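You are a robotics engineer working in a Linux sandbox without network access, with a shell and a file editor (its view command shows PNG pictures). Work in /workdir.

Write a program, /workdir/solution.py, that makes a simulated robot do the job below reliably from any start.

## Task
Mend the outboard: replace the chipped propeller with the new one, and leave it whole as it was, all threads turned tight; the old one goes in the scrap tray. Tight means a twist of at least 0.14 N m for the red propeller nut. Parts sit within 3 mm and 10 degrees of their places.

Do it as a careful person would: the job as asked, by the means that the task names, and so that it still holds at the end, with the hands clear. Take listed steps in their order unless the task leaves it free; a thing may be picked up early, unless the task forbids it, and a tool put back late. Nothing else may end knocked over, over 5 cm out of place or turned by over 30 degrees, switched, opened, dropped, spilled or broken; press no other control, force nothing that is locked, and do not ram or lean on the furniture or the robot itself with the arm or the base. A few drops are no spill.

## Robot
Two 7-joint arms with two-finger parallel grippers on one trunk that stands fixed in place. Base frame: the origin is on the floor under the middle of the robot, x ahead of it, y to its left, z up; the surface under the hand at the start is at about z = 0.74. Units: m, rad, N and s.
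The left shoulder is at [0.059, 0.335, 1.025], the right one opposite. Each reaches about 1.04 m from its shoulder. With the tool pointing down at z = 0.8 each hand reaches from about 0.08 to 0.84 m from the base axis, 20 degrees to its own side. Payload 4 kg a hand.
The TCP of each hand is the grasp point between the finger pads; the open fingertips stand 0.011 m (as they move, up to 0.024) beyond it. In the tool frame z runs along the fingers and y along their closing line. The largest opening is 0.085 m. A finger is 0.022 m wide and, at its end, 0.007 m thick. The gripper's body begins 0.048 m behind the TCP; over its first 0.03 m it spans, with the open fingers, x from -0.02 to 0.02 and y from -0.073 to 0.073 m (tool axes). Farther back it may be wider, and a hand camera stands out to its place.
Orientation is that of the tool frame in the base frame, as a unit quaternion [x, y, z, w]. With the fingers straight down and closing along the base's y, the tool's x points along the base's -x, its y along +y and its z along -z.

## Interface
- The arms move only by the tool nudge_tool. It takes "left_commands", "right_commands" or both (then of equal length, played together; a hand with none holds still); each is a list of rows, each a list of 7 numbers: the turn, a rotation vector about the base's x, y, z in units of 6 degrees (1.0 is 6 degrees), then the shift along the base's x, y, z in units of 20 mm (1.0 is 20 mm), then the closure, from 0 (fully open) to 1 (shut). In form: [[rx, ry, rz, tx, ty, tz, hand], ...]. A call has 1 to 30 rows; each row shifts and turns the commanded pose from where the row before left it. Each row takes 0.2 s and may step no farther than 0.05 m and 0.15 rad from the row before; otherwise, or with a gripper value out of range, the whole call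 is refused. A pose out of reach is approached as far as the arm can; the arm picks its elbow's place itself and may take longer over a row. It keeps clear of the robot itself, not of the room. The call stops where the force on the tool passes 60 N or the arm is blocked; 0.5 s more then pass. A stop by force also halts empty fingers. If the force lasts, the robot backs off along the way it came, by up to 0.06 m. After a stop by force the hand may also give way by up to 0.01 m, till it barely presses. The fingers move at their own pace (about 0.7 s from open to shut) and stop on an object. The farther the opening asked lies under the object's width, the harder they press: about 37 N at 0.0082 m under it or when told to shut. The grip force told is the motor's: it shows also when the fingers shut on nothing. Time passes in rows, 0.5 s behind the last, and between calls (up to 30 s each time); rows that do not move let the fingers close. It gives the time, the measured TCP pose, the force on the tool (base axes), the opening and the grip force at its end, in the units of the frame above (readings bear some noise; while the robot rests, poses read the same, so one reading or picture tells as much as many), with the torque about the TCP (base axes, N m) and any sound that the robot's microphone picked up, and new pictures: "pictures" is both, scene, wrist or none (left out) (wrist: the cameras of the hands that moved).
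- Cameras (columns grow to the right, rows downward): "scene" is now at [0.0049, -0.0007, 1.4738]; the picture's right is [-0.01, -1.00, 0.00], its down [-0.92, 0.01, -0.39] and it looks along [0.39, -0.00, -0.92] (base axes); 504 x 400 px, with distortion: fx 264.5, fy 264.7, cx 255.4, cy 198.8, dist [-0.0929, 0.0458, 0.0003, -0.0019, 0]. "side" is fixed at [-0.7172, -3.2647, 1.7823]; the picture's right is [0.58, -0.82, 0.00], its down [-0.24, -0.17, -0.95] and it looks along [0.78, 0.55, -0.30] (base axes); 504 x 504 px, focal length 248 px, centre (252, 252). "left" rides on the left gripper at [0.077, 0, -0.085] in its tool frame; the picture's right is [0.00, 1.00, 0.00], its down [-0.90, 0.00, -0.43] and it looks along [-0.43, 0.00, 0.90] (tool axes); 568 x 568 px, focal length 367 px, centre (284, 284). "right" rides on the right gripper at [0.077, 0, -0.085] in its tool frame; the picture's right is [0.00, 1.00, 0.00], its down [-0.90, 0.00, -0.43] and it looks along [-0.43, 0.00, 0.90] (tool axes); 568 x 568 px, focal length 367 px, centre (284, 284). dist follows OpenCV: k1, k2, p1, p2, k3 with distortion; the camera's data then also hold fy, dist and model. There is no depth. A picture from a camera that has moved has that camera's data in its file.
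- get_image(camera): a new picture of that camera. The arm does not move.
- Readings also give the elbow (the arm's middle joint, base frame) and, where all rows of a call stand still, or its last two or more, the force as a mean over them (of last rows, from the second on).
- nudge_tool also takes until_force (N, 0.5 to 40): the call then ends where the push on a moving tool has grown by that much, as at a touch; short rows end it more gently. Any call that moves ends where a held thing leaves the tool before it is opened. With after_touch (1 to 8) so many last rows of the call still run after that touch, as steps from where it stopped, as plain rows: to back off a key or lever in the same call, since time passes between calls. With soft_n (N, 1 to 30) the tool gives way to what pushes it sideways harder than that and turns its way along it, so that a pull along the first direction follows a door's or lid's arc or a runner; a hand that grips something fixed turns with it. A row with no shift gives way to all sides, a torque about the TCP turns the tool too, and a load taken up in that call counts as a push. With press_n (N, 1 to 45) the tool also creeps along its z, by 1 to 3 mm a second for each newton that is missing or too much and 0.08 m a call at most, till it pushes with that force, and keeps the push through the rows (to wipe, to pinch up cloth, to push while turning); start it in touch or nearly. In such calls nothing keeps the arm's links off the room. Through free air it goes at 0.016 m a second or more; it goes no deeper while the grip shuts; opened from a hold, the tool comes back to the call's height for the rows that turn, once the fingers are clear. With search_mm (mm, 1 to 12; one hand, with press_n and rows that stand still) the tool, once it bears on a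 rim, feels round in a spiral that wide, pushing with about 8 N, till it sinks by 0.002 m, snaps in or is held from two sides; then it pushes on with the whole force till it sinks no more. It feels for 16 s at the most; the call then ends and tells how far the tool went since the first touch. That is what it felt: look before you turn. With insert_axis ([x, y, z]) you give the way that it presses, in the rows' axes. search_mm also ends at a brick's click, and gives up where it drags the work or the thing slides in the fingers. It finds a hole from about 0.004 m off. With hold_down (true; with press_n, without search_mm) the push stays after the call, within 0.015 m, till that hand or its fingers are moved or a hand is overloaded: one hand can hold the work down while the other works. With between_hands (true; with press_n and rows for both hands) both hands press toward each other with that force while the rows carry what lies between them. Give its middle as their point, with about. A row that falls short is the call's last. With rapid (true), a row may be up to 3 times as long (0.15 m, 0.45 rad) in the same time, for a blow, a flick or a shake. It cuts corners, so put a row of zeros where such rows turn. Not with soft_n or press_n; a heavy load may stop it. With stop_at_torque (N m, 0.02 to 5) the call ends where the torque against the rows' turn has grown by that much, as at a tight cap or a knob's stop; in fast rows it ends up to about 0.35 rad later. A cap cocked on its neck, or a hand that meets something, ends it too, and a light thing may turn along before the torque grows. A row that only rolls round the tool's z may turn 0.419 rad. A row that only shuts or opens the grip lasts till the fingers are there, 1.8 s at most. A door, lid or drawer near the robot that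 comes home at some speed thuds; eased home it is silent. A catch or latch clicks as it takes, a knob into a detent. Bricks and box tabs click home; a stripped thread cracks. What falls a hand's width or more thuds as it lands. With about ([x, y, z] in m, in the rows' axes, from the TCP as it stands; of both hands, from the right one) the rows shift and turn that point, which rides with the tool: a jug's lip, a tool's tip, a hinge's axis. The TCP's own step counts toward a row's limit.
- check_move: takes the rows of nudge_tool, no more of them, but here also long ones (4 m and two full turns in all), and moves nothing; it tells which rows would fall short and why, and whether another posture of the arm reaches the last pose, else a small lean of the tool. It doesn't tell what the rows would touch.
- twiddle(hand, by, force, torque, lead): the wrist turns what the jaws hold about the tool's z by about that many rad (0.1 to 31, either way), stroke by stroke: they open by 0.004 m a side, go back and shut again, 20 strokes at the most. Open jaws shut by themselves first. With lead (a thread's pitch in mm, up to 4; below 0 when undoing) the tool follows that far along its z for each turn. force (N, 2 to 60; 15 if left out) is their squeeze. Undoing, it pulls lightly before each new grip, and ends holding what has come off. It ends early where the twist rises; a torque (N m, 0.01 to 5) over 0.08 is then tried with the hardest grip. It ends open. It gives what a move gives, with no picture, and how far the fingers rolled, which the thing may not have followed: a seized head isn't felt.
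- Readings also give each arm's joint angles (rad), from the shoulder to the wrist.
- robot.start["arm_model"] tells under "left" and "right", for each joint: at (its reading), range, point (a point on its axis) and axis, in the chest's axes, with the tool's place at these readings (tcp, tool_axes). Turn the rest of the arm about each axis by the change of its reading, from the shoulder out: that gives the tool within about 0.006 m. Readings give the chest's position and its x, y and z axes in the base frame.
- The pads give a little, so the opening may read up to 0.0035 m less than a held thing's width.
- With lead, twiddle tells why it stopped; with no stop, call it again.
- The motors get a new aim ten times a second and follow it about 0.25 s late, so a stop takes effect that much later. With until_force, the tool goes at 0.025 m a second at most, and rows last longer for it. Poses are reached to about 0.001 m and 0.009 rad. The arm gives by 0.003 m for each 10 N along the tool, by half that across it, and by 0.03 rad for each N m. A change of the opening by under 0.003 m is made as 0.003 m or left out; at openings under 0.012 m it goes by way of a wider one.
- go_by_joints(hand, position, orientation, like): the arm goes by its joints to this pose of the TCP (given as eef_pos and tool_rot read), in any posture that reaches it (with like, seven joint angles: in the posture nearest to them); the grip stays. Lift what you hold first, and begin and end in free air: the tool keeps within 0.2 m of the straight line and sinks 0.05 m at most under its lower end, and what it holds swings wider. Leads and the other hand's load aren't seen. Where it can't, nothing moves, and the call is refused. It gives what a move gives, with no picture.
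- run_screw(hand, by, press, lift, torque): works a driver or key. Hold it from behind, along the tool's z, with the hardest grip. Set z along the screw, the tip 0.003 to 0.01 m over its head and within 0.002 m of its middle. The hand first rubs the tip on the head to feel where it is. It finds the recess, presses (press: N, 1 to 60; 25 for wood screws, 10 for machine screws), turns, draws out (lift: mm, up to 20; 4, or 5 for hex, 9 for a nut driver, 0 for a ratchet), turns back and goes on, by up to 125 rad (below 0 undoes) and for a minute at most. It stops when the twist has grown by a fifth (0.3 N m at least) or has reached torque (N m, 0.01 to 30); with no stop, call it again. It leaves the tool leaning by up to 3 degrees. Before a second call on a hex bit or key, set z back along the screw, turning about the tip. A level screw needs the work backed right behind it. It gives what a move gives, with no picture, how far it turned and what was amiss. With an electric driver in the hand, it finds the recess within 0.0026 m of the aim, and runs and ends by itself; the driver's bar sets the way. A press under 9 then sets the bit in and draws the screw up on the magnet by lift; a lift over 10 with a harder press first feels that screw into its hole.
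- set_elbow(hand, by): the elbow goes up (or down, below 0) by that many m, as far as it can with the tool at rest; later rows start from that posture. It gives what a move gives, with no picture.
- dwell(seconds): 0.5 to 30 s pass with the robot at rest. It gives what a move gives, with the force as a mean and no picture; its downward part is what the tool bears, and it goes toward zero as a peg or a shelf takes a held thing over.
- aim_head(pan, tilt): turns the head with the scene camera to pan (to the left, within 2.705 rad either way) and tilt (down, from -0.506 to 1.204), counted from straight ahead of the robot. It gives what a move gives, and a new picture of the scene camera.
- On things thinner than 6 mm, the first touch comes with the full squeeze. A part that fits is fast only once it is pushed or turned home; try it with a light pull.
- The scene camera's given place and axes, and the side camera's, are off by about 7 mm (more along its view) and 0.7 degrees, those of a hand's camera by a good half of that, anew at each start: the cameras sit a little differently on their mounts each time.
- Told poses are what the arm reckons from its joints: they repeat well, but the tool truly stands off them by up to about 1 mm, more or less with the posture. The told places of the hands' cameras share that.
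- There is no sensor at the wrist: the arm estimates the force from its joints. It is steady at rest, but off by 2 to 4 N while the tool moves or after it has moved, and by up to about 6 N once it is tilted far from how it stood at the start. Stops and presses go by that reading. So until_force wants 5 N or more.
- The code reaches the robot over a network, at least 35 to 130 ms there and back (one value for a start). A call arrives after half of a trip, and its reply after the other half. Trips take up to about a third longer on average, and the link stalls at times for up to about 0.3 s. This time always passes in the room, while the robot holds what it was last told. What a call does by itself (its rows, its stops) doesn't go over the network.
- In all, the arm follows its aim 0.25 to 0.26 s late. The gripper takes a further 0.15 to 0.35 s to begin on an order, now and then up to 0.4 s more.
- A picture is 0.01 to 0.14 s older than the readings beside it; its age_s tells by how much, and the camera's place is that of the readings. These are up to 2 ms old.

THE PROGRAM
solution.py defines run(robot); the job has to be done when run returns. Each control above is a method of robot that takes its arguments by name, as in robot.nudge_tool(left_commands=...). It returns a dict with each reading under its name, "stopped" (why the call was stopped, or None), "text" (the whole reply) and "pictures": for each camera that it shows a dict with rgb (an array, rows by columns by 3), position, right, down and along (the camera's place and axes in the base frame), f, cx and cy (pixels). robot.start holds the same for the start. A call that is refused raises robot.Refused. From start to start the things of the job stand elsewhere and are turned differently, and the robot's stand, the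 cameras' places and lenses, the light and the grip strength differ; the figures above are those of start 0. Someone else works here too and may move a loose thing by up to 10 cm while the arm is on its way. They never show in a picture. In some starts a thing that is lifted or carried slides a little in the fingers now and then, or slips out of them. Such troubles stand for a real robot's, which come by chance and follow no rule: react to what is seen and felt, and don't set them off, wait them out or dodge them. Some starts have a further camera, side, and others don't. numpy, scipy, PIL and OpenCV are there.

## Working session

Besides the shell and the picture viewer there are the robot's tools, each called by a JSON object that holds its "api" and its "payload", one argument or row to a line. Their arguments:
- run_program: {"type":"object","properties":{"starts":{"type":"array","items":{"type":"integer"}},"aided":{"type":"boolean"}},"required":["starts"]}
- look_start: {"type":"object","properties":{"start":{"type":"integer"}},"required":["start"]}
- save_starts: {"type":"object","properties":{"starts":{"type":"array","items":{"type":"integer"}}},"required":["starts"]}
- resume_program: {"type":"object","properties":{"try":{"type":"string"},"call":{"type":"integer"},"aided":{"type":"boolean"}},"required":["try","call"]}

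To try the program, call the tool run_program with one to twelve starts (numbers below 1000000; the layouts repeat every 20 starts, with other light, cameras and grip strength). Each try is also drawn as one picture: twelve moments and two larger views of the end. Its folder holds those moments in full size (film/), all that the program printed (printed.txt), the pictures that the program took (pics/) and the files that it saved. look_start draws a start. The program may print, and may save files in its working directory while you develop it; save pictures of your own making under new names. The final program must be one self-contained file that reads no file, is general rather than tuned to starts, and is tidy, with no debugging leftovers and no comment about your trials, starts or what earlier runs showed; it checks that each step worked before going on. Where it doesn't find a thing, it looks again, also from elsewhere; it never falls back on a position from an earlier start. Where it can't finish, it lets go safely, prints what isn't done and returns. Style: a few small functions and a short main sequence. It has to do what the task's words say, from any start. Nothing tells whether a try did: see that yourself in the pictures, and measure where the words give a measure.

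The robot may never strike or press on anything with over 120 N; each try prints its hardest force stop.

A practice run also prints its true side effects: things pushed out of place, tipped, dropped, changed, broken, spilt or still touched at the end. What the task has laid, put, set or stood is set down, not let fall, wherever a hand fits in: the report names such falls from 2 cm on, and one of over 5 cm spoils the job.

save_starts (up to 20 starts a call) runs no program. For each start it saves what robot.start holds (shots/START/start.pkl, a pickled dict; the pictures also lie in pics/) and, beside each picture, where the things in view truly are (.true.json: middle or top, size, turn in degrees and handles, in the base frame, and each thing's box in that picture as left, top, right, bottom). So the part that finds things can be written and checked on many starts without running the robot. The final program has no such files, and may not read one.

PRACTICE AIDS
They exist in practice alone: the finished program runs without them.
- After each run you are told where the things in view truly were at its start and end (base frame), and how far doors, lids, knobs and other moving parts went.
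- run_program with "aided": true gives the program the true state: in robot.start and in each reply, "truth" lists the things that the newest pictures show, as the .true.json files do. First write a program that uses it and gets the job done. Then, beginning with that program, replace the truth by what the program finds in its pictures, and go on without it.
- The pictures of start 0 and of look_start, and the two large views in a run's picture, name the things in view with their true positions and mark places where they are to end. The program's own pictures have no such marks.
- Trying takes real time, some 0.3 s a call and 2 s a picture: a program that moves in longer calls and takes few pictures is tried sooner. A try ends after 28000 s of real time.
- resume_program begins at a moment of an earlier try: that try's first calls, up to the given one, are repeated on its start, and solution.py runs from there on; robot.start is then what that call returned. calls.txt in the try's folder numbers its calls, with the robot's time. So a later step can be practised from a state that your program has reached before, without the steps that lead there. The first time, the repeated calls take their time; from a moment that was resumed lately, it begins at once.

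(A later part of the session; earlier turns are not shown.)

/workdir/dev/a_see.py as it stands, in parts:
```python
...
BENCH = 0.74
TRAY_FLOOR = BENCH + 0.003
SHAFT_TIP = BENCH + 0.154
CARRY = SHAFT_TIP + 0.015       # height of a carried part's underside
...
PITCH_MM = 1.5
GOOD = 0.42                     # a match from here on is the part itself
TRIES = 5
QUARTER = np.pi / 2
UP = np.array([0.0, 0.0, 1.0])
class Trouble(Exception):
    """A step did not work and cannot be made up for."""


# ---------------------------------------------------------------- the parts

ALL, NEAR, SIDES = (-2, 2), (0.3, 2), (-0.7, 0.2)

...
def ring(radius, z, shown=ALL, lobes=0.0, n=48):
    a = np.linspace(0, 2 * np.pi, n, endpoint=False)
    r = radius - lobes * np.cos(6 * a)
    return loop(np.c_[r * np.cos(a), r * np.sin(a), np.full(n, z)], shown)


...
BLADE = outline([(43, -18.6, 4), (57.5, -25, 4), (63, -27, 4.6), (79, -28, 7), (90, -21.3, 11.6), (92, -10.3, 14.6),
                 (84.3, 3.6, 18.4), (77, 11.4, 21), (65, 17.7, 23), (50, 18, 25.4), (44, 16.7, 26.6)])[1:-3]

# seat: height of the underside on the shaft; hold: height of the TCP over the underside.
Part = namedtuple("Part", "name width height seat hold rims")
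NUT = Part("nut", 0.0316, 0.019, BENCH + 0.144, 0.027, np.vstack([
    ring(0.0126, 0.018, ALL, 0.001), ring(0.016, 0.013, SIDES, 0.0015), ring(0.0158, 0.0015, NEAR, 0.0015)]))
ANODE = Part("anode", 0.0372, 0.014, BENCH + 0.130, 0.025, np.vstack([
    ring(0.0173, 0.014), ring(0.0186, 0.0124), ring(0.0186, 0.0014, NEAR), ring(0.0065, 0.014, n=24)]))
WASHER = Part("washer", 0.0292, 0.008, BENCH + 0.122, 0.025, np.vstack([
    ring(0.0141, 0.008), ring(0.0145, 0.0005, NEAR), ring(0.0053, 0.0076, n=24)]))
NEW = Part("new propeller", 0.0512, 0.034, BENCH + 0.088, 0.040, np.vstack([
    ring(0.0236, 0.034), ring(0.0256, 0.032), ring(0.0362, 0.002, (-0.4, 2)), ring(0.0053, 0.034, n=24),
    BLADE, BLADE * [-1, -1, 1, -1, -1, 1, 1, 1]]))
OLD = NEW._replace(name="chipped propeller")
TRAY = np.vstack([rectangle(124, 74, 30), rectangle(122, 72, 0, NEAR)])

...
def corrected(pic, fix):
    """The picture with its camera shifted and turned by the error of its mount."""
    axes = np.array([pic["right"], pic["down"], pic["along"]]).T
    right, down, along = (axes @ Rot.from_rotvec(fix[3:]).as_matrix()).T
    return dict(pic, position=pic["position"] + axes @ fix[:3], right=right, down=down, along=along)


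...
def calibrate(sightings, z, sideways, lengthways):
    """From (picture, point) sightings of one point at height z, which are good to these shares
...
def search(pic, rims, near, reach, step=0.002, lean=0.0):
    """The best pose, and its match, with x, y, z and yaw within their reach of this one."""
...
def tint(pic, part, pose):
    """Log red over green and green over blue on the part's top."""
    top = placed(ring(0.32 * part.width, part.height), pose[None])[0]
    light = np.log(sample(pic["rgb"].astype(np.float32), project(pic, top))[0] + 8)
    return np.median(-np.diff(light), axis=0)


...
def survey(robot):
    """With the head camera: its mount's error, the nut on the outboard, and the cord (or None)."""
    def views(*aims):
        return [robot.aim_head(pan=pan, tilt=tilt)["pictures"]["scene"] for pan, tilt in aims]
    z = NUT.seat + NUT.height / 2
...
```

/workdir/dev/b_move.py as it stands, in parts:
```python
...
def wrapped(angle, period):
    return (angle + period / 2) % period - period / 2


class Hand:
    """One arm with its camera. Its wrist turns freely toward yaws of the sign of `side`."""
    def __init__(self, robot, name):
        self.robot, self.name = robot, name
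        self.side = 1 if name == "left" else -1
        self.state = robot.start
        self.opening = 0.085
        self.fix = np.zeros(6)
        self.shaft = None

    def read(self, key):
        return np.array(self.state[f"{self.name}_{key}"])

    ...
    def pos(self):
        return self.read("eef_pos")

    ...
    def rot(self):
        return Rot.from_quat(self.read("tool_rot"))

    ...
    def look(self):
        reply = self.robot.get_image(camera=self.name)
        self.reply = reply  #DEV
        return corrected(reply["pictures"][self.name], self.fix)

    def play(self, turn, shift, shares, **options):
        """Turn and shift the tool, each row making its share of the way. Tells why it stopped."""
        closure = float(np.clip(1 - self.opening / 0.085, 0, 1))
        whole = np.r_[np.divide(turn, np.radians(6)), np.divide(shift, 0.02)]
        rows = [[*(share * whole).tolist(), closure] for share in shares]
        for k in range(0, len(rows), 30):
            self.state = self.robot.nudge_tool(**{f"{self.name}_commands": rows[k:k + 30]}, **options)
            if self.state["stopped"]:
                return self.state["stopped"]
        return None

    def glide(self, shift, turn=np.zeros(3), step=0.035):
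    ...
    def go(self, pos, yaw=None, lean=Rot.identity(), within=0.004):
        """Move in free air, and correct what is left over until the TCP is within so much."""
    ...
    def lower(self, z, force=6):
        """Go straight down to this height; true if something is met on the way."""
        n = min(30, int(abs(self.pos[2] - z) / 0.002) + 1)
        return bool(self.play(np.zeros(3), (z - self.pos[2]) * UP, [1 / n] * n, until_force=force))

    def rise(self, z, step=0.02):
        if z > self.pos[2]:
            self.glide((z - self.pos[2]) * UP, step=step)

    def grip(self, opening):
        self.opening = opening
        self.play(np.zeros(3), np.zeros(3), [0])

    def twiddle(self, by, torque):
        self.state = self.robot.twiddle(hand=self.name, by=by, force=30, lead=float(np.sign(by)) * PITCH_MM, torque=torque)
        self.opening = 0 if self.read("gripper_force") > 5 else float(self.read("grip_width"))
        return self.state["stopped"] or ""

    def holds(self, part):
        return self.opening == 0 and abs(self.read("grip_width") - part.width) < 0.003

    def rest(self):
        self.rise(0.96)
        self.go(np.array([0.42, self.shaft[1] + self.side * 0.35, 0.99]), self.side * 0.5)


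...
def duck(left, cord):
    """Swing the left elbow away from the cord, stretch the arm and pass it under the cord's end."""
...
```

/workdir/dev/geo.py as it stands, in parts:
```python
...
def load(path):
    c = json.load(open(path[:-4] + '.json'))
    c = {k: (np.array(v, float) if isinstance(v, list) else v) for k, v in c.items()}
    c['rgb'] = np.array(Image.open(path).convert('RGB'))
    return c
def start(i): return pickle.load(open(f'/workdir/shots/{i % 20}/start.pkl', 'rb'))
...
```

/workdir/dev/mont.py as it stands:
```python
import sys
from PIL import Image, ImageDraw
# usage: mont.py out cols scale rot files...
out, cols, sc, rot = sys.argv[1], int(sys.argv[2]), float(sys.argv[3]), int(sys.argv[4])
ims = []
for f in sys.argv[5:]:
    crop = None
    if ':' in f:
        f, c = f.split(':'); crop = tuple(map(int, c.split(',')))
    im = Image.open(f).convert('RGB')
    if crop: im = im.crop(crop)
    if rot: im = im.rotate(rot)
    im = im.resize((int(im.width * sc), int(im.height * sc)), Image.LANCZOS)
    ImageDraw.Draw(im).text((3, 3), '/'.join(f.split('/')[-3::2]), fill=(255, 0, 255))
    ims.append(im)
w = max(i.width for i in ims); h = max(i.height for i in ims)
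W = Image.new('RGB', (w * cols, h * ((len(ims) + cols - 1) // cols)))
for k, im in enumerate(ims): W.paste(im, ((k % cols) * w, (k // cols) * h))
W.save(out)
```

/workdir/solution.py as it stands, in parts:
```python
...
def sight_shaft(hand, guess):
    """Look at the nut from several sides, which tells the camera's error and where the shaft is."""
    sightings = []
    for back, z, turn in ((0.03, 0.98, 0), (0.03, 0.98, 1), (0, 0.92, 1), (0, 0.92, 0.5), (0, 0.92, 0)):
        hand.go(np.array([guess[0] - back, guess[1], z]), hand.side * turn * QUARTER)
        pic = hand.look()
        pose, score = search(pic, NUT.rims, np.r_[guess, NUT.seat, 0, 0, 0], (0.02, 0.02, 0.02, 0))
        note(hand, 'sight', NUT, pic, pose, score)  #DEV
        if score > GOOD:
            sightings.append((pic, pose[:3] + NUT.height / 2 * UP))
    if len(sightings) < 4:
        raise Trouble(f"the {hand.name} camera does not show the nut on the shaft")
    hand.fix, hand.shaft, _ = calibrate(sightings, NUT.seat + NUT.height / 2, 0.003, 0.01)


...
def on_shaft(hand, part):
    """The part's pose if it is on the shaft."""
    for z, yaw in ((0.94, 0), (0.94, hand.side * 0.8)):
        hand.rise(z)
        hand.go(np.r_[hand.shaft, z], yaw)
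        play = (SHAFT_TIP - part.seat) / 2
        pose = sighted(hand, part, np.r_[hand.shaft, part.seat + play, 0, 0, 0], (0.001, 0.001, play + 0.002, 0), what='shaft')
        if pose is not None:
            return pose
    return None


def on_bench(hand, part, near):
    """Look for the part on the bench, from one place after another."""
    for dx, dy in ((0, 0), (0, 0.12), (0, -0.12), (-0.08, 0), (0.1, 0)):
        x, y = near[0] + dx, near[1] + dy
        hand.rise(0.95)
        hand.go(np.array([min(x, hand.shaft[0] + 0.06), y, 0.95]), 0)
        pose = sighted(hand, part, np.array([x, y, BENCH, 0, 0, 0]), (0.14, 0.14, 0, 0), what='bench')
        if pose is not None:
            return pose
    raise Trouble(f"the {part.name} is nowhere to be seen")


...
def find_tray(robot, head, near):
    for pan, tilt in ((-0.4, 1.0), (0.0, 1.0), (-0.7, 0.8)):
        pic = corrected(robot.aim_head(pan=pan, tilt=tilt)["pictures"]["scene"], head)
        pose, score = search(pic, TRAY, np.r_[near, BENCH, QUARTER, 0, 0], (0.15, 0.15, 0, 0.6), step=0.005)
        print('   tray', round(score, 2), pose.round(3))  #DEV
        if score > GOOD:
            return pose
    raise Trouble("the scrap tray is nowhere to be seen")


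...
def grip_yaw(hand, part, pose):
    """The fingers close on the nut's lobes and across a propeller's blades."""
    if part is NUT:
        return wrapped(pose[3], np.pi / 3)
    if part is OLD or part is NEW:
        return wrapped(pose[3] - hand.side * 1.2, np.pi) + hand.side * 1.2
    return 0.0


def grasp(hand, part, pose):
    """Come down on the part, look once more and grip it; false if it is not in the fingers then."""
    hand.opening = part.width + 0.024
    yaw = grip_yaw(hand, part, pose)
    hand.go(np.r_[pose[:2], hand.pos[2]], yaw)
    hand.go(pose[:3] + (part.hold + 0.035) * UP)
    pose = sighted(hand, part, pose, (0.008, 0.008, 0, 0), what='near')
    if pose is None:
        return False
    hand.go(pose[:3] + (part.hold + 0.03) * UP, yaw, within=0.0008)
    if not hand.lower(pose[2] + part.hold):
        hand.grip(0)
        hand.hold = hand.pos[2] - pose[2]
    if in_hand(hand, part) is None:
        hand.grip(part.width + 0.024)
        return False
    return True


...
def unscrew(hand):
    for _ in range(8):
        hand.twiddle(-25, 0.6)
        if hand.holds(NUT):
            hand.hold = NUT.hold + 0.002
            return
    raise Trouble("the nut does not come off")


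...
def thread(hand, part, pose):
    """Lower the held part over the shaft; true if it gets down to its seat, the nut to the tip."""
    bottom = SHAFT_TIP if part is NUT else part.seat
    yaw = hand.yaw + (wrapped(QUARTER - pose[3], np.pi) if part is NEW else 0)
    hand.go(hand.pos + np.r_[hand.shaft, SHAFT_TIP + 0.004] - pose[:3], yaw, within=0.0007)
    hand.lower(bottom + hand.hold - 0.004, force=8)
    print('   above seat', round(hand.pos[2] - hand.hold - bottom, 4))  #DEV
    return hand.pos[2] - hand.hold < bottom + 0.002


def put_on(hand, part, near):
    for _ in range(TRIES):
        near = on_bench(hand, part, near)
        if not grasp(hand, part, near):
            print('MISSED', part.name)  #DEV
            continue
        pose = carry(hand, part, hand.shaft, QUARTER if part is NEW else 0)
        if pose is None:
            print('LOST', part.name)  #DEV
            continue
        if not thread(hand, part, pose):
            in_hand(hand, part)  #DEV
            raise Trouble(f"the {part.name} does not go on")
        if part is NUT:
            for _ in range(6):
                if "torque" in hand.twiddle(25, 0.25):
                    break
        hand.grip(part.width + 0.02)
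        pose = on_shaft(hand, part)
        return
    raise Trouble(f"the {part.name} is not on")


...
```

```bash
cd /workdir/dev; mkdir -p old; cp a_see.py b_move.py c_job.py old/
python3 - <<'E'
import re
s=open('a_see.py').read()
s=s.replace('''GOOD = 0.42                     # a match from here on is the part itself
TRIES = 5
''','''TIGHT = 0.25                    # N m on the nut
GOOD = 0.42                     # a match from here on is the thing itself
TRIES = 6
''')
s=s.replace('''    """A step did not work and cannot be made up for."""
''','''    """A step did not work and cannot be made up for."""


class Miss(Trouble):
    """The part is not where it should be by now; it has to be looked for and taken again."""
''')
a=s.index('# seat: height'); b=s.index('TRAY = np')
s=s[:a]+'''# seat: height of the underside on the shaft; hold: height of the TCP over the underside.
Part = namedtuple("Part", "name width height seat hold tint good rims")
NUT = Part("nut", 0.0316, 0.019, BENCH + 0.144, 0.027, (0.95, 0.1), GOOD, np.vstack([
    ring(0.0126, 0.018, ALL, 0.001), ring(0.016, 0.013, SIDES, 0.0015), ring(0.0158, 0.0015, NEAR, 0.0015)]))
ANODE = Part("anode", 0.0372, 0.014, BENCH + 0.130, 0.025, (0.0, 0.0), 0.38, np.vstack([
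    ring(0.0173, 0.014), ring(0.0186, 0.0124), ring(0.0186, 0.0014, NEAR), ring(0.0065, 0.014, n=24)]))
WASHER = Part("washer", 0.0292, 0.008, BENCH + 0.122, 0.025, (0.28, 0.72), 0.38, np.vstack([
    ring(0.0146, 0.0072, (-2, 0.3)), ring(0.0146, 0.0008, (0, 2)), ring(0.0056, 0.0078, (0, 2))]))
NEW = Part("new propeller", 0.0512, 0.034, BENCH + 0.088, 0.040, (0.0, 0.0), 0.35, np.vstack([
    ring(0.0236, 0.034), ring(0.0256, 0.032), ring(0.0362, 0.002, (-0.4, 2)), ring(0.0053, 0.034, n=24),
    BLADE, BLADE * [-1, -1, 1, -1, -1, 1, 1, 1]]))
OLD = NEW._replace(name="chipped propeller", good=0.29)
'''+s[b:]
open('a_see.py','w').write(s)

s=open('b_move.py').read()
s=s.replace('''        self.opening = 0.085
''','''        self.opening = 0.085
        self.hold = 0.0
''')
s=s.replace('''            if self.state["stopped"]:
                return self.state["stopped"]
        return None
''','''            if "left the tool" in (self.state["stopped"] or ""):
                raise Miss("it has slipped from the fingers")
            if self.state["stopped"]:
                return self.state["stopped"]
        return None
''')
open('b_move.py','w').write(s)
E
cat > c_job.py <<'E'


# ---------------------------------------------------------------- looking

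def note(hand, what, part, pic, pose, score):  #DEV
    T = [t for t in hand.reply.get('truth', []) if 'centre' in t and t['name'].endswith(part.name)]  #DEV
    up = Rot.from_euler("ZYX", pose[3:]).apply(UP)  #DEV
    err = T and (((pose[:3] + up * part.height / 2 - T[0]['centre']) * 1000).round(1).tolist(), 'yaw', T[0]['yaw'], 'tilt', T[0]['tilt'])  #DEV
    print('  ', what, part.name, round(score, 2), 'tcp', (hand.rot.inv().apply(pose[:3] - hand.pos) * 1000).round(1), 'z', round(pose[2], 4), 'yaw', np.degrees(pose[3]).round(), 'tilt', np.degrees(np.hypot(*pose[4:])).round(1), 'tint', tint(pic, part, pose).round(2), 'err', err)  #DEV


def sight_shaft(hand, guess):
    """Look at the nut from several sides, which tells the camera's error and where the shaft is."""
    sightings = []
    for back, z, turn in ((0.03, 0.98, 0), (0.03, 0.98, 1), (0, 0.92, 1), (0, 0.92, 0.5), (0, 0.92, 0)):
        hand.go(np.array([guess[0] - back, guess[1], z]), hand.side * turn * QUARTER)
        pic = hand.look()
        pose, score = search(pic, NUT.rims, np.r_[guess, NUT.seat, 0, 0, 0], (0.02, 0.02, 0.02, 0))
        note(hand, 'sight', NUT, pic, pose, score)  #DEV
        if score > GOOD:
            sightings.append((pic, pose[:3] + NUT.height / 2 * UP))
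    if len(sightings) < 4:
        raise Trouble(f"the {hand.name} camera does not show the nut on the shaft")
    hand.fix, hand.shaft, _ = calibrate(sightings, NUT.seat + NUT.height / 2, 0.003, 0.01)


def sighted(hand, part, near, reach, lean=0.0, what='look'):
    """The part's pose in a new picture, or None. It gets the expected height unless it is clearly off it."""
    pic = hand.look()
    pose, score = search(pic, part.rims, near, reach, lean=lean)
    note(hand, what, part, pic, pose, score)  #DEV
    if score < part.good or np.linalg.norm(tint(pic, part, pose) - part.tint) > 0.3:
        return None
    if abs(pose[2] - near[2]) < 0.003:
        ray = pose[:3] + part.height / 2 * UP - pic["position"]
        pose[:3] = *(pose[:2] + ray[:2] * (near[2] - pose[2]) / ray[2]), near[2]
    return pose


def on_shaft(hand, part):
    """The part's pose if it is on the shaft."""
    for yaw in (0, hand.side * 0.8):
        hand.rise(0.94)
        hand.go(np.r_[hand.shaft, 0.94], yaw)
        pose = sighted(hand, part, np.r_[hand.shaft, part.seat, 0, 0, 0], (0, 0, SHAFT_TIP - part.seat + 0.002, 0), what='shaft')
        if pose is not None:
            return pose
    return None


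def locate(hand, part, near):
    """Look for the part on the shaft if it was last near it, then on the bench from one place after another."""
    pose = on_shaft(hand, part) if np.linalg.norm(near - hand.shaft) < 0.04 else None
    for dx, dy in ((0, 0), (0, 0.12), (0, -0.12), (-0.08, 0), (0.1, 0)):
        if pose is None:
            x, y = near + [dx, dy]
            hand.rise(0.95)
            hand.go(np.array([min(x, hand.shaft[0] + 0.06), y, 0.95]), 0)
            pose = sighted(hand, part, np.array([x, y, BENCH, 0, 0, 0]), (0.14, 0.14, 0, 0), what='bench')
    if pose is None:
        raise Trouble(f"the {part.name} is nowhere to be seen")
    return pose


def in_hand(hand, part):
    """The pose of the part between the fingers."""
    expected = np.r_[hand.pos - hand.hold * UP, hand.yaw, 0, 0]
    pose = sighted(hand, part, expected, (0.01, 0.001, 0.006, 0), lean=0.05, what='held') if hand.holds(part) else None
    if pose is None:
        raise Miss("it is not in the fingers")
    hand.hold = hand.pos[2] - pose[2]
    return pose


def find_tray(robot, head, near):
    for pan, tilt in ((-0.4, 1.0), (0.0, 1.0), (-0.7, 0.8)):
        pic = corrected(robot.aim_head(pan=pan, tilt=tilt)["pictures"]["scene"], head)
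        pose, score = search(pic, TRAY, np.r_[near, BENCH, QUARTER, 0, 0], (0.15, 0.15, 0, 0.6), step=0.005)
        print('   tray', round(score, 2), pose.round(3))  #DEV
        if score > 0.36:
            return pose
    raise Trouble("the scrap tray is nowhere to be seen")


# ---------------------------------------------------------------- handling

def grip_yaw(hand, part, pose):
    """The fingers close on the nut's lobes and across a propeller's blades."""
    if part is NUT:
        return wrapped(pose[3], np.pi / 3)
    if part is OLD or part is NEW:
        return wrapped(pose[3] - hand.side * 1.2, np.pi) + hand.side * 1.2
    return 0.0


def unscrew(hand):
    for _ in range(8):
        hand.twiddle(-25, 0.6)
        if hand.holds(NUT):
            hand.hold = NUT.hold + 0.002
            return
    raise Trouble("the nut does not come off")


def take(hand, part, pose):
    """Come down on the part, look once more, grip it and lift it to the height for carrying."""
    hand.opening = part.width + 0.024
    yaw = grip_yaw(hand, part, pose)
    hand.go(np.r_[pose[:2], hand.pos[2]], yaw)
    hand.go(pose[:3] + (part.hold + 0.035) * UP)
    pose = sighted(hand, part, pose, (0.008, 0.008, 0.006, 0), what='near')
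    if pose is None:
        raise Miss("it is no longer there")
    hand.go(pose[:3] + (part.hold + 0.03) * UP, yaw, within=0.0008)
    if hand.lower(pose[2] + part.hold):
        raise Miss("something is in the fingers' way")
    hand.grip(0)
    hand.hold = hand.pos[2] - pose[2]
    in_hand(hand, part)
    if part is NUT and pose[2] > NUT.seat - 0.01:
        unscrew(hand)
    hand.rise(CARRY + hand.hold, step=0.01)
    in_hand(hand, part)


def carry(hand, part, xy, yaw):
    """Bring the part over this place, keeping in front of the leaflet. Tells its pose then."""
    if hand.pos[0] > hand.shaft[0] + 0.03:
        hand.go(np.r_[hand.shaft[0], hand.pos[1:]])
    hand.go(np.r_[xy, CARRY + hand.hold], yaw)
    return in_hand(hand, part)


def set_down(hand, part, z):
    """Lower the part till it stands, let go, and see where it is."""
    hand.go(np.r_[hand.pos[:2], z + hand.hold + 0.045])
    in_hand(hand, part)  #DEV
    hand.lower(z + hand.hold - 0.01)
    hand.grip(part.width + 0.02)
    hand.rise(z + 0.12)
    pose = sighted(hand, part, np.r_[hand.pos[:2], z, 0, 0, 0], (0.02, 0.02, 0.006, 0), what='down')
    if pose is None:
        raise Miss("it does not stand where it was set down")
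    return pose


def park(hand, part, xy):
    carry(hand, part, xy, 0)
    set_down(hand, part, BENCH)


def scrap(hand, part, head):
    tray = find_tray(hand.robot, head, hand.shaft + [0, -0.26])
    carry(hand, part, tray[:2], tray[3] - np.pi)
    tray = find_tray(hand.robot, head, tray[:2])
    carry(hand, part, tray[:2], tray[3] - np.pi)
    pose = set_down(hand, part, TRAY_FLOOR)
    hand.rest()
    if np.linalg.norm(find_tray(hand.robot, head, tray[:2])[:2] - pose[:2]) > 0.03:
        raise Miss("it is not in the tray")


def tighten(hand):
    for _ in range(8):
        tight = "torque" in hand.twiddle(25, TIGHT)
        pose = sighted(hand, NUT, np.r_[hand.shaft, NUT.seat, 0, 0, 0], (0, 0, 0.012, 0), what='screw')
        if pose is None or tight:
            break
    if not tight:
        raise Miss("it does not get tight")


def fit(hand, part, spare):
    """Thread the part on the shaft and down to its seat."""
    pose = carry(hand, part, hand.shaft, QUARTER if part is NEW else 0)
    bottom = SHAFT_TIP if part is NUT else part.seat
    yaw = hand.yaw + (wrapped(QUARTER - pose[3], np.pi) if part is NEW else 0)
    hand.go(hand.pos + np.r_[hand.shaft, SHAFT_TIP + 0.004] - pose[:3], yaw, within=0.0007)
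    hand.lower(bottom + hand.hold - 0.005, force=8)
    print('   above seat', round(hand.pos[2] - hand.hold - bottom, 4))  #DEV
    if hand.pos[2] - hand.hold > bottom + 0.002:
        in_hand(hand, part)  #DEV
        raise Trouble(f"the {part.name} does not go on")
    if part is NUT:
        tighten(hand)
    hand.grip(part.width + 0.02)
    pose = on_shaft(hand, part)
    if pose is None or pose[2] != part.seat:
        raise Miss("it is not on its seat")


def move(hand, part, near, put, where):
    """Take the part and put it in its place; after a miss, look for it and begin again."""
    for _ in range(TRIES):
        try:
            take(hand, part, locate(hand, part, near))
            return put(hand, part, where)
        except Miss as miss:
            print(f"The {part.name}: {miss}.")
            near = hand.pos[:2]
            hand.grip(part.width + 0.024)
    raise Trouble(f"the {part.name} is not in its place")


def run(robot):
    left, right = Hand(robot, "left"), Hand(robot, "right")
    head, nut, cord = survey(robot)
    right.go(np.array([0.42, nut[1] - 0.35, 1.08]), -0.5)
    duck(left, cord)
    sight_shaft(left, nut)
    left.rest()
    sight_shaft(right, nut)
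    parked = [(part, right.shaft + [-0.125, y]) for part, y in ((NUT, -0.15), (ANODE, -0.075), (WASHER, 0.0))]
    for part, place in parked:
        move(right, part, right.shaft, park, place)
    move(right, OLD, right.shaft, scrap, head)
    move(left, NEW, left.shaft + [0.02, 0.24], fit, left.shaft + [-0.06, 0.24])
    left.rest()
    for part, place in reversed(parked):
        move(right, part, place, fit, place)
    right.rest()
E
cat a_see.py b_move.py c_job.py z_log.py > ../solution.py; python3 -m pyflakes ../solution.py 2>/dev/null; python3 -c "import ast;ast.parse(open('/workdir/solution.py').read())"
```

```text
(no output)
```

{"api": "run_program", "payload": {
  "starts": [0,3,5,6],
  "aided": true
}}

```text
start 0: the program ran to its end; ended at 497 s after 149 calls; force stops 0; side effects: new propeller is still touched; picture: runs/013_start0/film.png
truly, at the start (base frame, m): new propeller middle [0.459, 0.179, 0.757], turned 160.0 degrees; brass thrust washer middle [0.423, -0.055, 0.866], turned -90.0 degrees; zinc anode middle [0.423, -0.055, 0.877], turned -90.0 degrees; red propeller nut middle [0.423, -0.055, 0.893], turned -90.0 degrees; chipped propeller middle [0.423, -0.055, 0.845], turned -90.0 degrees; scrap tray top [0.423, -0.317, 0.743], turned 90.0 degrees; scrap tray middle [0.423, -0.317, 0.755], turned -90.0 degrees; electric outboard leaflet middle [0.681, -0.001, 0.873], turned -87.0 degrees
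truly, at the end (base frame, m): new propeller middle [0.423, -0.055, 0.901], turned -89.0 degrees; brass thrust washer middle [0.298, -0.054, 0.744], turned -90.0 degrees; zinc anode middle [0.297, -0.129, 0.747], turned -90.0 degrees; red propeller nut middle [0.298, -0.204, 0.749], turned -90.0 degrees; chipped propeller middle [0.422, -0.319, 0.761], turned -90.0 degrees; scrap tray top [0.423, -0.317, 0.743], turned 90.0 degrees; scrap tray middle [0.423, -0.317, 0.755], turned -90.0 degrees; electric outboard leaflet middle [0.681, -0.001, 0.873], turned -87.0 degrees; remote receiver middle [0.563, -0.62, 0.752], turned 0.0 degrees; decoy wing middle [0.316, -0.71, 0.759], turned 0.0 degrees; battery hatch middle [0.563, -0.755, 0.752], turned -90.0 degrees
Traceback (most recent call last):
  File "solution.py", line 647, in run
  File "solution.py", line 614, in run
  File "solution.py", line 594, in move
  File "solution.py", line 580, in fit
<run_path>.Trouble: the new propeller does not go on

start 3: the program ran to its end; ended at 494 s after 146 calls; force stops 0; side effects: none; picture: runs/013_start3/film.png
truly, at the start (base frame, m): new propeller middle [0.564, 0.236, 0.757], turned -41.0 degrees; brass thrust washer middle [0.623, -0.005, 0.866], turned -90.0 degrees; zinc anode middle [0.623, -0.005, 0.877], turned -90.0 degrees; red propeller nut middle [0.623, -0.005, 0.893], turned -90.0 degrees; chipped propeller middle [0.623, -0.005, 0.845], turned -90.0 degrees; scrap tray top [0.623, -0.267, 0.743], turned 90.0 degrees
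truly, at the end (base frame, m): new propeller middle [0.564, 0.236, 0.757], turned -41.0 degrees; brass thrust washer middle [0.497, -0.005, 0.744], turned -90.0 degrees; zinc anode middle [0.497, -0.08, 0.747], turned -90.0 degrees; red propeller nut middle [0.499, -0.155, 0.749], turned -91.0 degrees; chipped propeller middle [0.623, -0.005, 0.847], turned -94.0 degrees; scrap tray top [0.623, -0.267, 0.743], turned 90.0 degrees; electric outboard leaflet middle [0.839, -0.099, 0.873], turned -88.0 degrees; scrap tray middle [0.623, -0.267, 0.755], turned -90.0 degrees; distributor cap middle [0.713, 0.62, 0.79], turned -90.0 degrees
The chipped propeller: it has slipped from the fingers.
The chipped propeller: it is no longer there.
Traceback (most recent call last):
  File "solution.py", line 647, in run
  File "solution.py", line 613, in run
  File "solution.py", line 593, in move
  File "solution.py", line 458, in locate
<run_path>.Trouble: the chipped propeller is nowhere to be seen

start 5: the program ran to its end; ended at 502 s after 149 calls; force stops 0; side effects: new propeller is still touched; picture: runs/013_start5/film.png
truly, at the start (base frame, m): new propeller middle [0.459, 0.261, 0.757], turned -121.0 degrees; zinc anode middle [0.423, -0.005, 0.877], turned -90.0 degrees; red propeller nut middle [0.423, -0.005, 0.893], turned -90.0 degrees; chipped propeller middle [0.423, -0.005, 0.845], turned -90.0 degrees; scrap tray top [0.423, -0.267, 0.743], turned 90.0 degrees; scrap tray middle [0.423, -0.267, 0.755], turned -90.0 degrees; electric outboard leaflet middle [0.707, -0.093, 0.873], turned -87.0 degrees
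truly, at the end (base frame, m): new propeller middle [0.423, -0.005, 0.9], turned -90.0 degrees; brass thrust washer middle [0.297, -0.004, 0.744], turned -90.0 degrees; zinc anode middle [0.297, -0.08, 0.747], turned -90.0 degrees; red propeller nut middle [0.296, -0.154, 0.749], turned -90.0 degrees; chipped propeller middle [0.425, -0.266, 0.761], turned -90.0 degrees; scrap tray top [0.423, -0.267, 0.743], turned 90.0 degrees; scrap tray middle [0.423, -0.267, 0.755], turned -90.0 degrees; electric outboard leaflet middle [0.707, -0.093, 0.873], turned -87.0 degrees; remote receiver middle [0.563, -0.57, 0.752], turned 0.0 degrees; decoy wing middle [0.316, -0.66, 0.759], turned 0.0 degrees; battery hatch middle [0.563, -0.705, 0.752], turned -90.0 degrees
Traceback (most recent call last):
  File "solution.py", line 647, in run
  File "solution.py", line 614, in run
  File "solution.py", line 594, in move
  File "solution.py", line 580, in fit
<run_path>.Trouble: the new propeller does not go on

start 6: the program ran to its end; ended at 504 s after 150 calls; force stops 0; side effects: new propeller is still touched; picture: runs/013_start6/film.png
truly, at the start (base frame, m): new propeller middle [0.549, 0.299, 0.757], turned -121.0 degrees; brass thrust washer middle [0.423, -0.005, 0.866], turned -90.0 degrees; zinc anode middle [0.423, -0.005, 0.877], turned -90.0 degrees; red propeller nut middle [0.423, -0.005, 0.893], turned -90.0 degrees; chipped propeller middle [0.423, -0.005, 0.845], turned -90.0 degrees; scrap tray top [0.423, -0.267, 0.743], turned 90.0 degrees
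truly, at the end (base frame, m): new propeller middle [0.423, -0.005, 0.899], turned -90.0 degrees; brass thrust washer middle [0.298, -0.003, 0.744], turned -90.0 degrees; zinc anode middle [0.298, -0.078, 0.747], turned -90.0 degrees; red propeller nut middle [0.297, -0.154, 0.749], turned -90.0 degrees; chipped propeller middle [0.422, -0.268, 0.761], turned -90.0 degrees; scrap tray top [0.423, -0.267, 0.743], turned 90.0 degrees; electric outboard leaflet middle [0.612, -0.083, 0.873], turned -90.0 degrees; scrap tray middle [0.423, -0.267, 0.755], turned -90.0 degrees; remote receiver middle [0.563, -0.57, 0.752], turned 0.0 degrees; decoy wing middle [0.316, -0.66, 0.759], turned 0.0 degrees; battery hatch middle [0.563, -0.705, 0.752], turned -90.0 degrees
Traceback (most recent call last):
  File "solution.py", line 647, in run
  File "solution.py", line 614, in run
  File "solution.py", line 594, in move
  File "solution.py", line 580, in fit
<run_path>.Trouble: the new propeller does not go on
```

```bash
cd /workdir/dev; cat > tail.py <<'E'
import sys,glob,re
n=int(sys.argv[1])
for run in sys.argv[2:]:
    d=glob.glob(f'/workdir/runs/{run}*')[0]; print('=====',d)
    L=[l.rstrip() for l in open(d+'/log.txt') if ' look ' not in l and not l.startswith(('  File','    ','Traceback'))]
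    for l in L[-n:]: print(re.sub(r' +',' ',l.replace('nudge_t ',''))[:200])
E
python3 tail.py 26 013_start0; python3 tail.py 9 013_start5 013_start6;  python3 tail.py 50 013_start3
```

```text
===== /workdir/runs/013_start0
#127 t449 r [0.4221, -0.3182, 0.8632] [-90.3 0.2 0.5] F [0.1, 0.7, -1.6] w 0.0714 0.0 E 1.4061
 down chipped propeller 0.5 tcp [ -1. -1. 119.5] z 0.7437 yaw -91.0 tilt 0.0 tint [0.07 0.08] err ([0.1, 0.1, -0.3], 'yaw', -90.0, 'tilt', 0)
#129 t453 r [0.4225, -0.3183, 0.9597] [-90.3 0.2 0.5] F [-2.2, 1.1, -0.1] w 0.0714 0.2 E 1.4301
#130 t456 r [0.4202, -0.4036, 0.9896] [-28.8 0.3 0.2] F [-2.1, 1.3, -0.6] w 0.0714 0.0 E 1.428
#131 aim_head {'pan': -0.4, 'tilt': 1.0}
 tray 0.62 [ 0.422 -0.318 0.74 1.562 0. 0. ]
#132 t462 l [0.4436, 0.1846, 0.9496] [0.1 0.2 0.2] F [1.2, 1.4, 0.5] w 0.0851 0.2 E 1.263
 bench new propeller 0.56 tcp [-17.5 -5.8 209.5] z 0.74 yaw -20.0 tilt 0.0 tint [-0.02 -0. ] err ([1.3, 0.7, 0.0], 'yaw', 160.0, 'tilt', 0)
#134 t466 l [0.4604, 0.1797, 0.9498] [-20. -0.2 -0.2] F [0.2, -1.2, 1.2] w 0.0752 0.1 E 1.2412
#135 t468 l [0.4605, 0.1798, 0.8145] [-19.9 -0.2 -0.2] F [1.3, -1.1, 2.0] w 0.0752 0.1 E 1.165
 near new propeller 0.61 tcp [ 0. -0.8 75.7] z 0.7388 yaw -20.0 tilt 0.0 tint [-0.01 -0. ] err ([1.3, -0.3, -1.2], 'yaw', 160.0, 'tilt', 0)
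#137 t471 l [0.4594, 0.1789, 0.8104] [-19.9 -0.2 0.3] F [0.2, 1.0, 1.8] w 0.0752 0.0 E 1.1641
#138 t475 l {'until_force': 6} [0.46, 0.1787, 0.78] [-19.9 -0.2 0.3] F [0.7, -0.7, 4.1] w 0.0752 0.0 E 1.147
#139 t477 l [0.4599, 0.1787, 0.7798] [-19.9 -0.2 0.2] F [0.0, -1.3, 3.7] w 0.0509 36.9 E 1.147
 held new propeller 0.63 tcp [-0.3 0.7 41.4] z 0.7384 yaw -20.0 tilt 0.4 tint [0. 0.01] err ([1.5, 0.2, -1.6], 'yaw', 160.0, 'tilt', 0)
#141 t484 l [0.4595, 0.1791, 0.9494] [-20. 0.2 0.2] F [0.3, -1.1, -0.1] w 0.0509 36.6 E 1.2412
 held new propeller 0.66 tcp [-0.3 0.6 41.7] z 0.9077 yaw -20.0 tilt 0.6 tint [-0.01 0. ] err ([1.0, -0.4, -1.3], 'yaw', 160.0, 'tilt', 0)
#143 t486 l [0.4238, 0.1794, 0.9496] [-20. -0.1 0.1] F [0.0, -0.6, 0.3] w 0.0509 36.4 E 1.25
#144 t491 l [0.4242, -0.0553, 0.9482] [89.8 0.3 -0. ] F [0.2, -0.1, -2.2] w 0.0509 37.0 E 1.308
 held new propeller 0.7 tcp [ 0.1 -1.1 41.3] z 0.9069 yaw 89.0 tilt 0.3 tint [-0.04 -0. ] err ([1.3, 0.5, -1.1], 'yaw', -90.0, 'tilt', 1)
#146 t494 l [0.4217, -0.0531, 0.9381] [90.2 -0.2 -0.2] F [0.3, 0.5, -1.1] w 0.0509 36.3 E 1.3071
#147 t494 l [0.423, -0.0539, 0.938] [90.7 -0.3 0.3] F [-0.2, -0.4, -0.3] w 0.0509 36.9 E 1.3048
#148 t497 l {'until_force': 8} [0.4232, -0.0545, 0.9237] [90.8 -0.3 0.3] F [0.0, -0.5, 2.0] w 0.0509 37.1 E 1.2999 STOP stopped in row 9 (left hand): the force on the tool changed by as much as was as
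 above seat 0.0559
 held new propeller 0.7 tcp [ 0.2 -1. 41.1] z 0.8826 yaw 90.0 tilt 0.5 tint [-0.04 -0. ] err ([1.0, 0.4, -1.4], 'yaw', -89.0, 'tilt', 0)
<run_path>.Trouble: the new propeller does not go on
===== /workdir/runs/013_start5
 held new propeller 0.66 tcp [-0.8 0.5 42.2] z 0.9074 yaw 59.0 tilt 0.3 tint [-0.02 0. ] err ([0.4, 1.1, -1.6], 'yaw', -121.0, 'tilt', 0)
#144 t494 l [0.4221, 0.2611, 0.9498] [59. -0. 0.3] F [-0.7, -1.5, -0.1] w 0.0509 38.6 E 1.3261
#145 t497 l [0.4224, -0.0044, 0.9487] [90.2 -0.2 -0.1] F [-1.0, -0.8, -0.2] w 0.0509 38.6 E 1.3229
 held new propeller 0.72 tcp [-0.8 0.4 41.5] z 0.9072 yaw 90.0 tilt 0.7 tint [-0.03 -0. ] err ([-1.0, 1.3, -1.8], 'yaw', -90.0, 'tilt', 1)
#147 t500 l [0.4224, -0.0044, 0.9385] [90.1 0.2 0.1] F [-1.9, -0.7, 0.2] w 0.0509 38.6 E 1.3201
#148 t502 l {'until_force': 8} [0.4224, -0.0049, 0.9232] [90.2 0.2 0.1] F [-0.8, -1.5, 0.7] w 0.0509 38.7 E 1.316 STOP stopped in row 9 (left hand): the force on the tool changed by as much as was ask
 above seat 0.0551
 held new propeller 0.7 tcp [-1.2 0.2 41.9] z 0.8813 yaw 90.0 tilt 0.3 tint [-0.03 -0. ] err ([-0.8, 1.0, -1.7], 'yaw', -90.0, 'tilt', 0)
<run_path>.Trouble: the new propeller does not go on
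===== /workdir/runs/013_start6
#144 t497 l [0.4232, -0.0049, 0.9487] [89.7 -0.2 0. ] F [2.7, -1.0, -2.8] w 0.0508 36.9 E 1.322
 held new propeller 0.67 tcp [-0.5 -0.6 40.9] z 0.9078 yaw 89.0 tilt 0.5 tint [-0.02 -0.03] err ([-0.3, 1.6, -0.2], 'yaw', -90.0, 'tilt', 0)
#146 t500 l [0.422, -0.0041, 0.9373] [90.6 -0.1 -0.1] F [0.5, 0.1, -2.1] w 0.0508 37.3 E 1.3172
#147 t501 l [0.4232, -0.0037, 0.9379] [90.2 0.2 0.1] F [0.6, -0.7, -2.6] w 0.0508 36.9 E 1.3169
#148 t502 l [0.4221, -0.0044, 0.9377] [90.2 0.2 0.1] F [1.0, 0.7, -2.2] w 0.0508 36.3 E 1.3168
#149 t504 l {'until_force': 8} [0.423, -0.0046, 0.9216] [90.2 0.2 0.1] F [0.7, -1.8, -0.6] w 0.0508 37.3 E 1.3121 STOP stopped in row 10 (left hand): the force on the tool changed by as much as was as
 above seat 0.0537
 held new propeller 0.66 tcp [-0.5 -0.4 40.8] z 0.8808 yaw 90.0 tilt 0.1 tint [-0.03 -0.03] err ([0.4, 0.8, -1.2], 'yaw', -90.0, 'tilt', 0)
<run_path>.Trouble: the new propeller does not go on
===== /workdir/runs/013_start3
#101 t400 r [0.4991, -0.0047, 0.7648] [0. 0.2 0.2] F [0.7, -0.1, -1.1] w 0.0496 0.1 E 1.2739
#102 t402 r [0.4989, -0.0051, 0.8597] [-0.1 0.1 0.3] F [0.6, 1.7, -1.1] w 0.0496 0.0 E 1.317
 down washer 0.69 tcp [ 0.5 0. 117.5] z 0.7422 yaw -11.0 tilt 0.0 tint [0.28 0.7 ] err ([1.2, 0.6, 2.2], 'yaw', -90.0, 'tilt', 0)
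#104 t405 r [0.4985, -0.005, 0.9403] [-0.1 0.1 0.3] F [-1.0, 1.8, -1.5] w 0.0496 0.1 E 1.342
#105 t406 r [0.6243, -0.0042, 0.9392] [ 0. -0.2 -0.2] F [-0.9, 2.4, -0.8] w 0.0496 0.2 E 1.2589
 shaft chipped propeller 0.43 tcp [ 1. 0.3 109.1] z 0.8301 yaw -90.0 tilt 0.0 tint [0.07 0.08] err ([0.7, 0.7, 2.1], 'yaw', -90.0, 'tilt', 0)
#107 t412 r [0.6248, -0.0034, 0.9405] [-89.8 -0.1 -0.1] F [-1.3, 1.8, 0.7] w 0.0756 0.1 E 1.269
#108 t413 r [0.6236, -0.0054, 0.9029] [-89.8 0.3 -0.2] F [0.2, 0.6, -0.3] w 0.0756 0.1 E 1.2649
 near chipped propeller 0.35 tcp [ 0.6 0.7 74.8] z 0.8281 yaw -90.0 tilt 0.0 tint [0.05 0.07] err ([1.1, 0.6, 0.1], 'yaw', -90.0, 'tilt', 0)
#110 t416 r [0.6248, -0.0037, 0.898] [-89.8 -0.2 -0.1] F [-0.7, 1.7, -0.6] w 0.0756 0.1 E 1.2611
#111 t416 r [0.6237, -0.0049, 0.898] [-89.8 0.2 0.4] F [-0.6, 1.2, -1.0] w 0.0756 0.1 E 1.267
#112 t420 r {'until_force': 6} [0.6237, -0.0043, 0.8672] [-89.8 0.2 0.4] F [-0.1, 2.8, -0.8] w 0.0756 0.0 E 1.2581
#113 t422 r [0.6231, -0.0047, 0.8669] [-89.7 0.2 0.2] F [-1.8, 2.4, 0.2] w 0.0508 31.8 E 1.2581
 held chipped propeller 0.35 tcp [ 0.5 0.7 39.4] z 0.8275 yaw -90.0 tilt 0.4 tint [0.05 0.06] err ([1.0, 0.9, -0.5], 'yaw', -90.0, 'tilt', 0)
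#115 t427 r [0.624, -0.0047, 0.869] [-89.7 -1. -2.9] F [0.7, 2.8, -4.3] w 0.0512 32.1 E 1.238 STOP stopped in row 12 (right hand): the arm was blocked; the commanded pose is now the measured one
 held chipped propeller 0.36 tcp [ 0.6 1.6 40.7] z 0.8283 yaw -90.0 tilt 1.3 tint [0.05 0.06] err ([0.9, 0.3, -0.7], 'yaw', -90.0, 'tilt', 1)
#117 aim_head {'pan': -0.4, 'tilt': 1.0}
 tray 0.57 [ 0.621 -0.271 0.74 1.533 0. 0. ]
#118 t434 r [0.6222, -0.0952, 0.8976] [-90.5 -0.7 -2. ] F [-0.4, 0.4, -1.2] w 0.0392 2.1 E 1.2921 STOP stopped in row 5 (right hand): the held thing left the tool; the commanded pose is now the measur
The chipped propeller: it has slipped from the fingers.
#119 t436 r [0.622, -0.0955, 0.8975] [-90.5 -0.8 -2.3] F [-1.2, 1.1, 0.3] w 0.076 0.1 E 1.2919
#120 t437 r [0.6224, -0.0947, 0.9506] [-90.5 -0.7 -2. ] F [0.5, -0.4, -0.6] w 0.076 0.1 E 1.3029
#121 t441 r [0.6224, -0.0953, 0.9498] [-0.1 -1.5 -0.3] F [-0.9, 0.7, 0.2] w 0.076 0.0 E 1.3041
 bench chipped propeller 0.22 tcp [-130.4 18.1 213.2] z 0.74 yaw -33.0 tilt 0.0 tint [0.26 0.32] err ([135.3, -73.7, -90.0], 'yaw', -94.0, 'tilt', 1)
#123 t444 r [0.6223, -0.0953, 0.9498] [-0.1 -1.5 -0.3] F [-0.9, 0.7, 0.3] w 0.076 0.0 E 1.3041
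#124 t446 r [0.6228, 0.0247, 0.9504] [ 0.1 -0.2 -0. ] F [0.8, 2.1, -1.8] w 0.076 0.0 E 1.2431
 bench chipped propeller 0.21 tcp [ -1.6 -25.3 210.4] z 0.74 yaw 89.0 tilt 0.0 tint [0.09 0.11] err ([2.3, 4.4, -90.0], 'yaw', -94.0, 'tilt', 1)
#126 t452 r [0.6219, -0.2153, 0.9498] [0.1 0.1 0.3] F [-0.4, 1.0, -1.4] w 0.076 0.0 E 1.3239
 bench chipped propeller 0.2 tcp [ 21.4 132.9 210.6] z 0.74 yaw 64.0 tilt 0.0 tint [0.24 0.34] err ([-23.2, -76.1, -90.0], 'yaw', -94.0, 'tilt', 1)
#128 t455 r [0.622, -0.2149, 0.9497] [0.1 0.1 0.3] F [-0.4, 1.0, -1.4] w 0.076 0.1 E 1.3239
#129 t457 r [0.5415, -0.0946, 0.9502] [-0. 0.1 -0.3] F [-0.4, 0.5, -0.3] w 0.076 0.1 E 1.3481
 bench chipped propeller 0.29 tcp [ 44. 15.4 210.2] z 0.74 yaw -82.0 tilt 0.0 tint [0.09 0.09] err ([-125.9, -75.5, -90.0], 'yaw', -94.0, 'tilt', 1)
#131 t463 r [0.498, -0.081, 0.9502] [-81.7 0.3 0. ] F [1.2, 0.8, -0.7] w 0.076 0.1 E 1.382
#132 t465 r [0.4966, -0.0808, 0.8149] [-81.7 -0.2 -0. ] F [0.0, -0.1, -1.4] w 0.076 0.0 E 1.337
 near chipped propeller 0.22 tcp [ 4.8 1.6 89.5] z 0.7254 yaw -83.0 tilt 0.0 tint [0.05 0.04] err ([-125.5, -71.1, -104.6], 'yaw', -94.0, 'tilt', 1)
The chipped propeller: it is no longer there.
#134 t468 r [0.4966, -0.0808, 0.815] [-81.7 0. 0. ] F [0.1, 0.0, -1.4] w 0.076 0.0 E 1.337
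#135 t470 r [0.4968, -0.0806, 0.9501] [-81.7 0. 0. ] F [-0.8, 1.0, 0.3] w 0.076 0.0 E 1.3811
#136 t474 r [0.4967, -0.0807, 0.9503] [-0.2 -0.2 0.1] F [0.4, 1.1, -0.1] w 0.076 0.1 E 1.365
 bench chipped propeller 0.25 tcp [-140.1 64.4 211. ] z 0.74 yaw 27.0 tilt 0.0 tint [0.13 0.09] err ([14.9, -11.5, -90.0], 'yaw', -94.0, 'tilt', 1)
#138 t478 r [0.4968, 0.0397, 0.9496] [ 0.2 0.1 -0.1] F [1.1, 0.6, -0.6] w 0.076 0.1 E 1.324
 bench chipped propeller 0.25 tcp [ 4.8 -108.2 209.8] z 0.74 yaw -86.0 tilt 0.0 tint [0.07 0.07] err ([-131.0, -63.9, -90.0], 'yaw', -94.0, 'tilt', 1)
#140 t482 r [0.4969, 0.0394, 0.95] [0.2 0. 0. ] F [1.0, 0.5, -0.4] w 0.076 0.2 E 1.324
#141 t484 r [0.4965, -0.2015, 0.9502] [0.2 0. 0. ] F [0.6, 1.5, -1.8] w 0.076 0.0 E 1.387
 bench chipped propeller 0.27 tcp [ 3.7 112.1 210.2] z 0.74 yaw -86.0 tilt 0.0 tint [0.06 0.06] err ([-130.6, -84.4, -90.0], 'yaw', -94.0, 'tilt', 1)
#143 t489 r [0.4157, -0.0806, 0.9501] [-0.2 0. 0. ] F [0.5, 1.1, -0.4] w 0.076 0.0 E 1.395
 bench chipped propeller 0.24 tcp [-69.3 2. 210.1] z 0.74 yaw -71.0 tilt 0.0 tint [0.08 0.07] err ([-138.0, -73.9, -90.0], 'yaw', -94.0, 'tilt', 1)
#145 t494 r [0.5977, -0.0804, 0.9498] [-0.3 0. 0. ] F [-1.0, 0.5, -0.3] w 0.076 0.1 E 1.308
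 bench chipped propeller 0.27 tcp [ 96. 0.1 209.8] z 0.74 yaw -80.0 tilt 0.0 tint [0.08 0.07] err ([-121.3, -74.7, -90.0], 'yaw', -94.0, 'tilt', 1)
<run_path>.Trouble: the chipped propeller is nowhere to be seen
```

```bash
cd /workdir; ls runs/013_start0/pics | grep png | tail -14 | tr '\n' ' '; ls runs/013_start3/pics | grep png | tr '\n' ' '; sed -n '112,119p' runs/013_start3/calls.txt | cut -c1-300; python3 -c "
import pickle;s=pickle.load(open('shots/3/start.pkl','rb'));print(s['arm_model']['right'])"
```

```text
136_right.png 137_scene.png 139_right.png 140_scene.png 142_right.png 144_right.png 148_right.png 152_scene.png 154_left.png 157_left.png 161_left.png 164_left.png 167_left.png 171_left.png 000_left.png 000_right.png 000_scene.png 000_side.png 001_scene.png 002_scene.png 003_scene.png 004_scene.png 005_scene.png 006_scene.png 007_scene.png 008_scene.png 024_left.png 027_left.png 029_left.png 032_left.png 034_left.png 040_right.png 043_right.png 045_right.png 048_right.png 050_right.png 054_right.png 057_right.png 063_right.png 071_right.png 073_right.png 075_right.png 080_right.png 083_right.png 086_right.png 090_right.png 093_right.png 095_right.png 097_right.png 101_right.png 105_right.png 108_right.png 112_right.png 114_right.png 116_right.png 119_right.png 123_right.png 126_right.png 130_right.png 135_right.png 137_right.png 138_scene.png 143_right.png 146_right.png 148_right.png 152_right.png 155_right.png 159_right.png 161_right.png 165_right.png 167_right.png 169_right.png 112 420.3 s nudge_tool
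113 422.1 s nudge_tool
114 422.2 s get_image
115 427.3 s nudge_tool
116 427.4 s get_image
117 430.1 s aim_head
118 433.9 s nudge_tool
119 435.7 s nudge_tool
{'at': [0.59394, 0.1124, -0.01204, 1.32837, 0.00105, 1.69925, 2.53649], 'range': [[-3.05433, 3.05433], [-2.19911, 2.19911], [-3.05433, 3.05433], [0.03491, 2.53073], [-3.05433, 3.05433], [-2.04204, 2.04204], [-3.05433, 3.05433]], 'point': [[0.06, -0.33, -0.1284], [0.063, -0.3345, 0.0], [0.0861, -0.3265, 0.2091], [0.102, -0.3081, 0.4181], [0.2683, -0.1852, 0.4452], [0.3546, -0.1253, 0.4589], [0.3547, -0.1249, 0.2915]], 'axis': [[0.0, 0.0, 1.0], [-0.5596, 0.8288, 0.0], [-0.0929, -0.0627, -0.9937], [-0.5695, 0.822, 0.0014], [-0.8152, -0.5645, -0.1298], [-0.5694, 0.8221, 0.0004], [-0.0012, -0.0013, 1.0]], 'slides': [False, False, False, False, False, False, False], 'tcp': [0.3548, -0.1247, 0.1494], 'tool_axes': [[-1.0, -0.0006, -0.0012], [-0.0006, 1.0, 0.0013], [0.0012, 0.0013, -1.0]]}
```

```bash
cd /workdir; python3 dev/mont.py m0.png 2 2.2 180 runs/013_start0/pics/139_right.png:140,130,440,430 runs/013_start0/pics/167_left.png:140,130,440,430 runs/013_start0/pics/154_left.png:268,130,568,430 runs/013_start3/pics/137_right.png:140,130,440,430
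```

```text
(no output)
```

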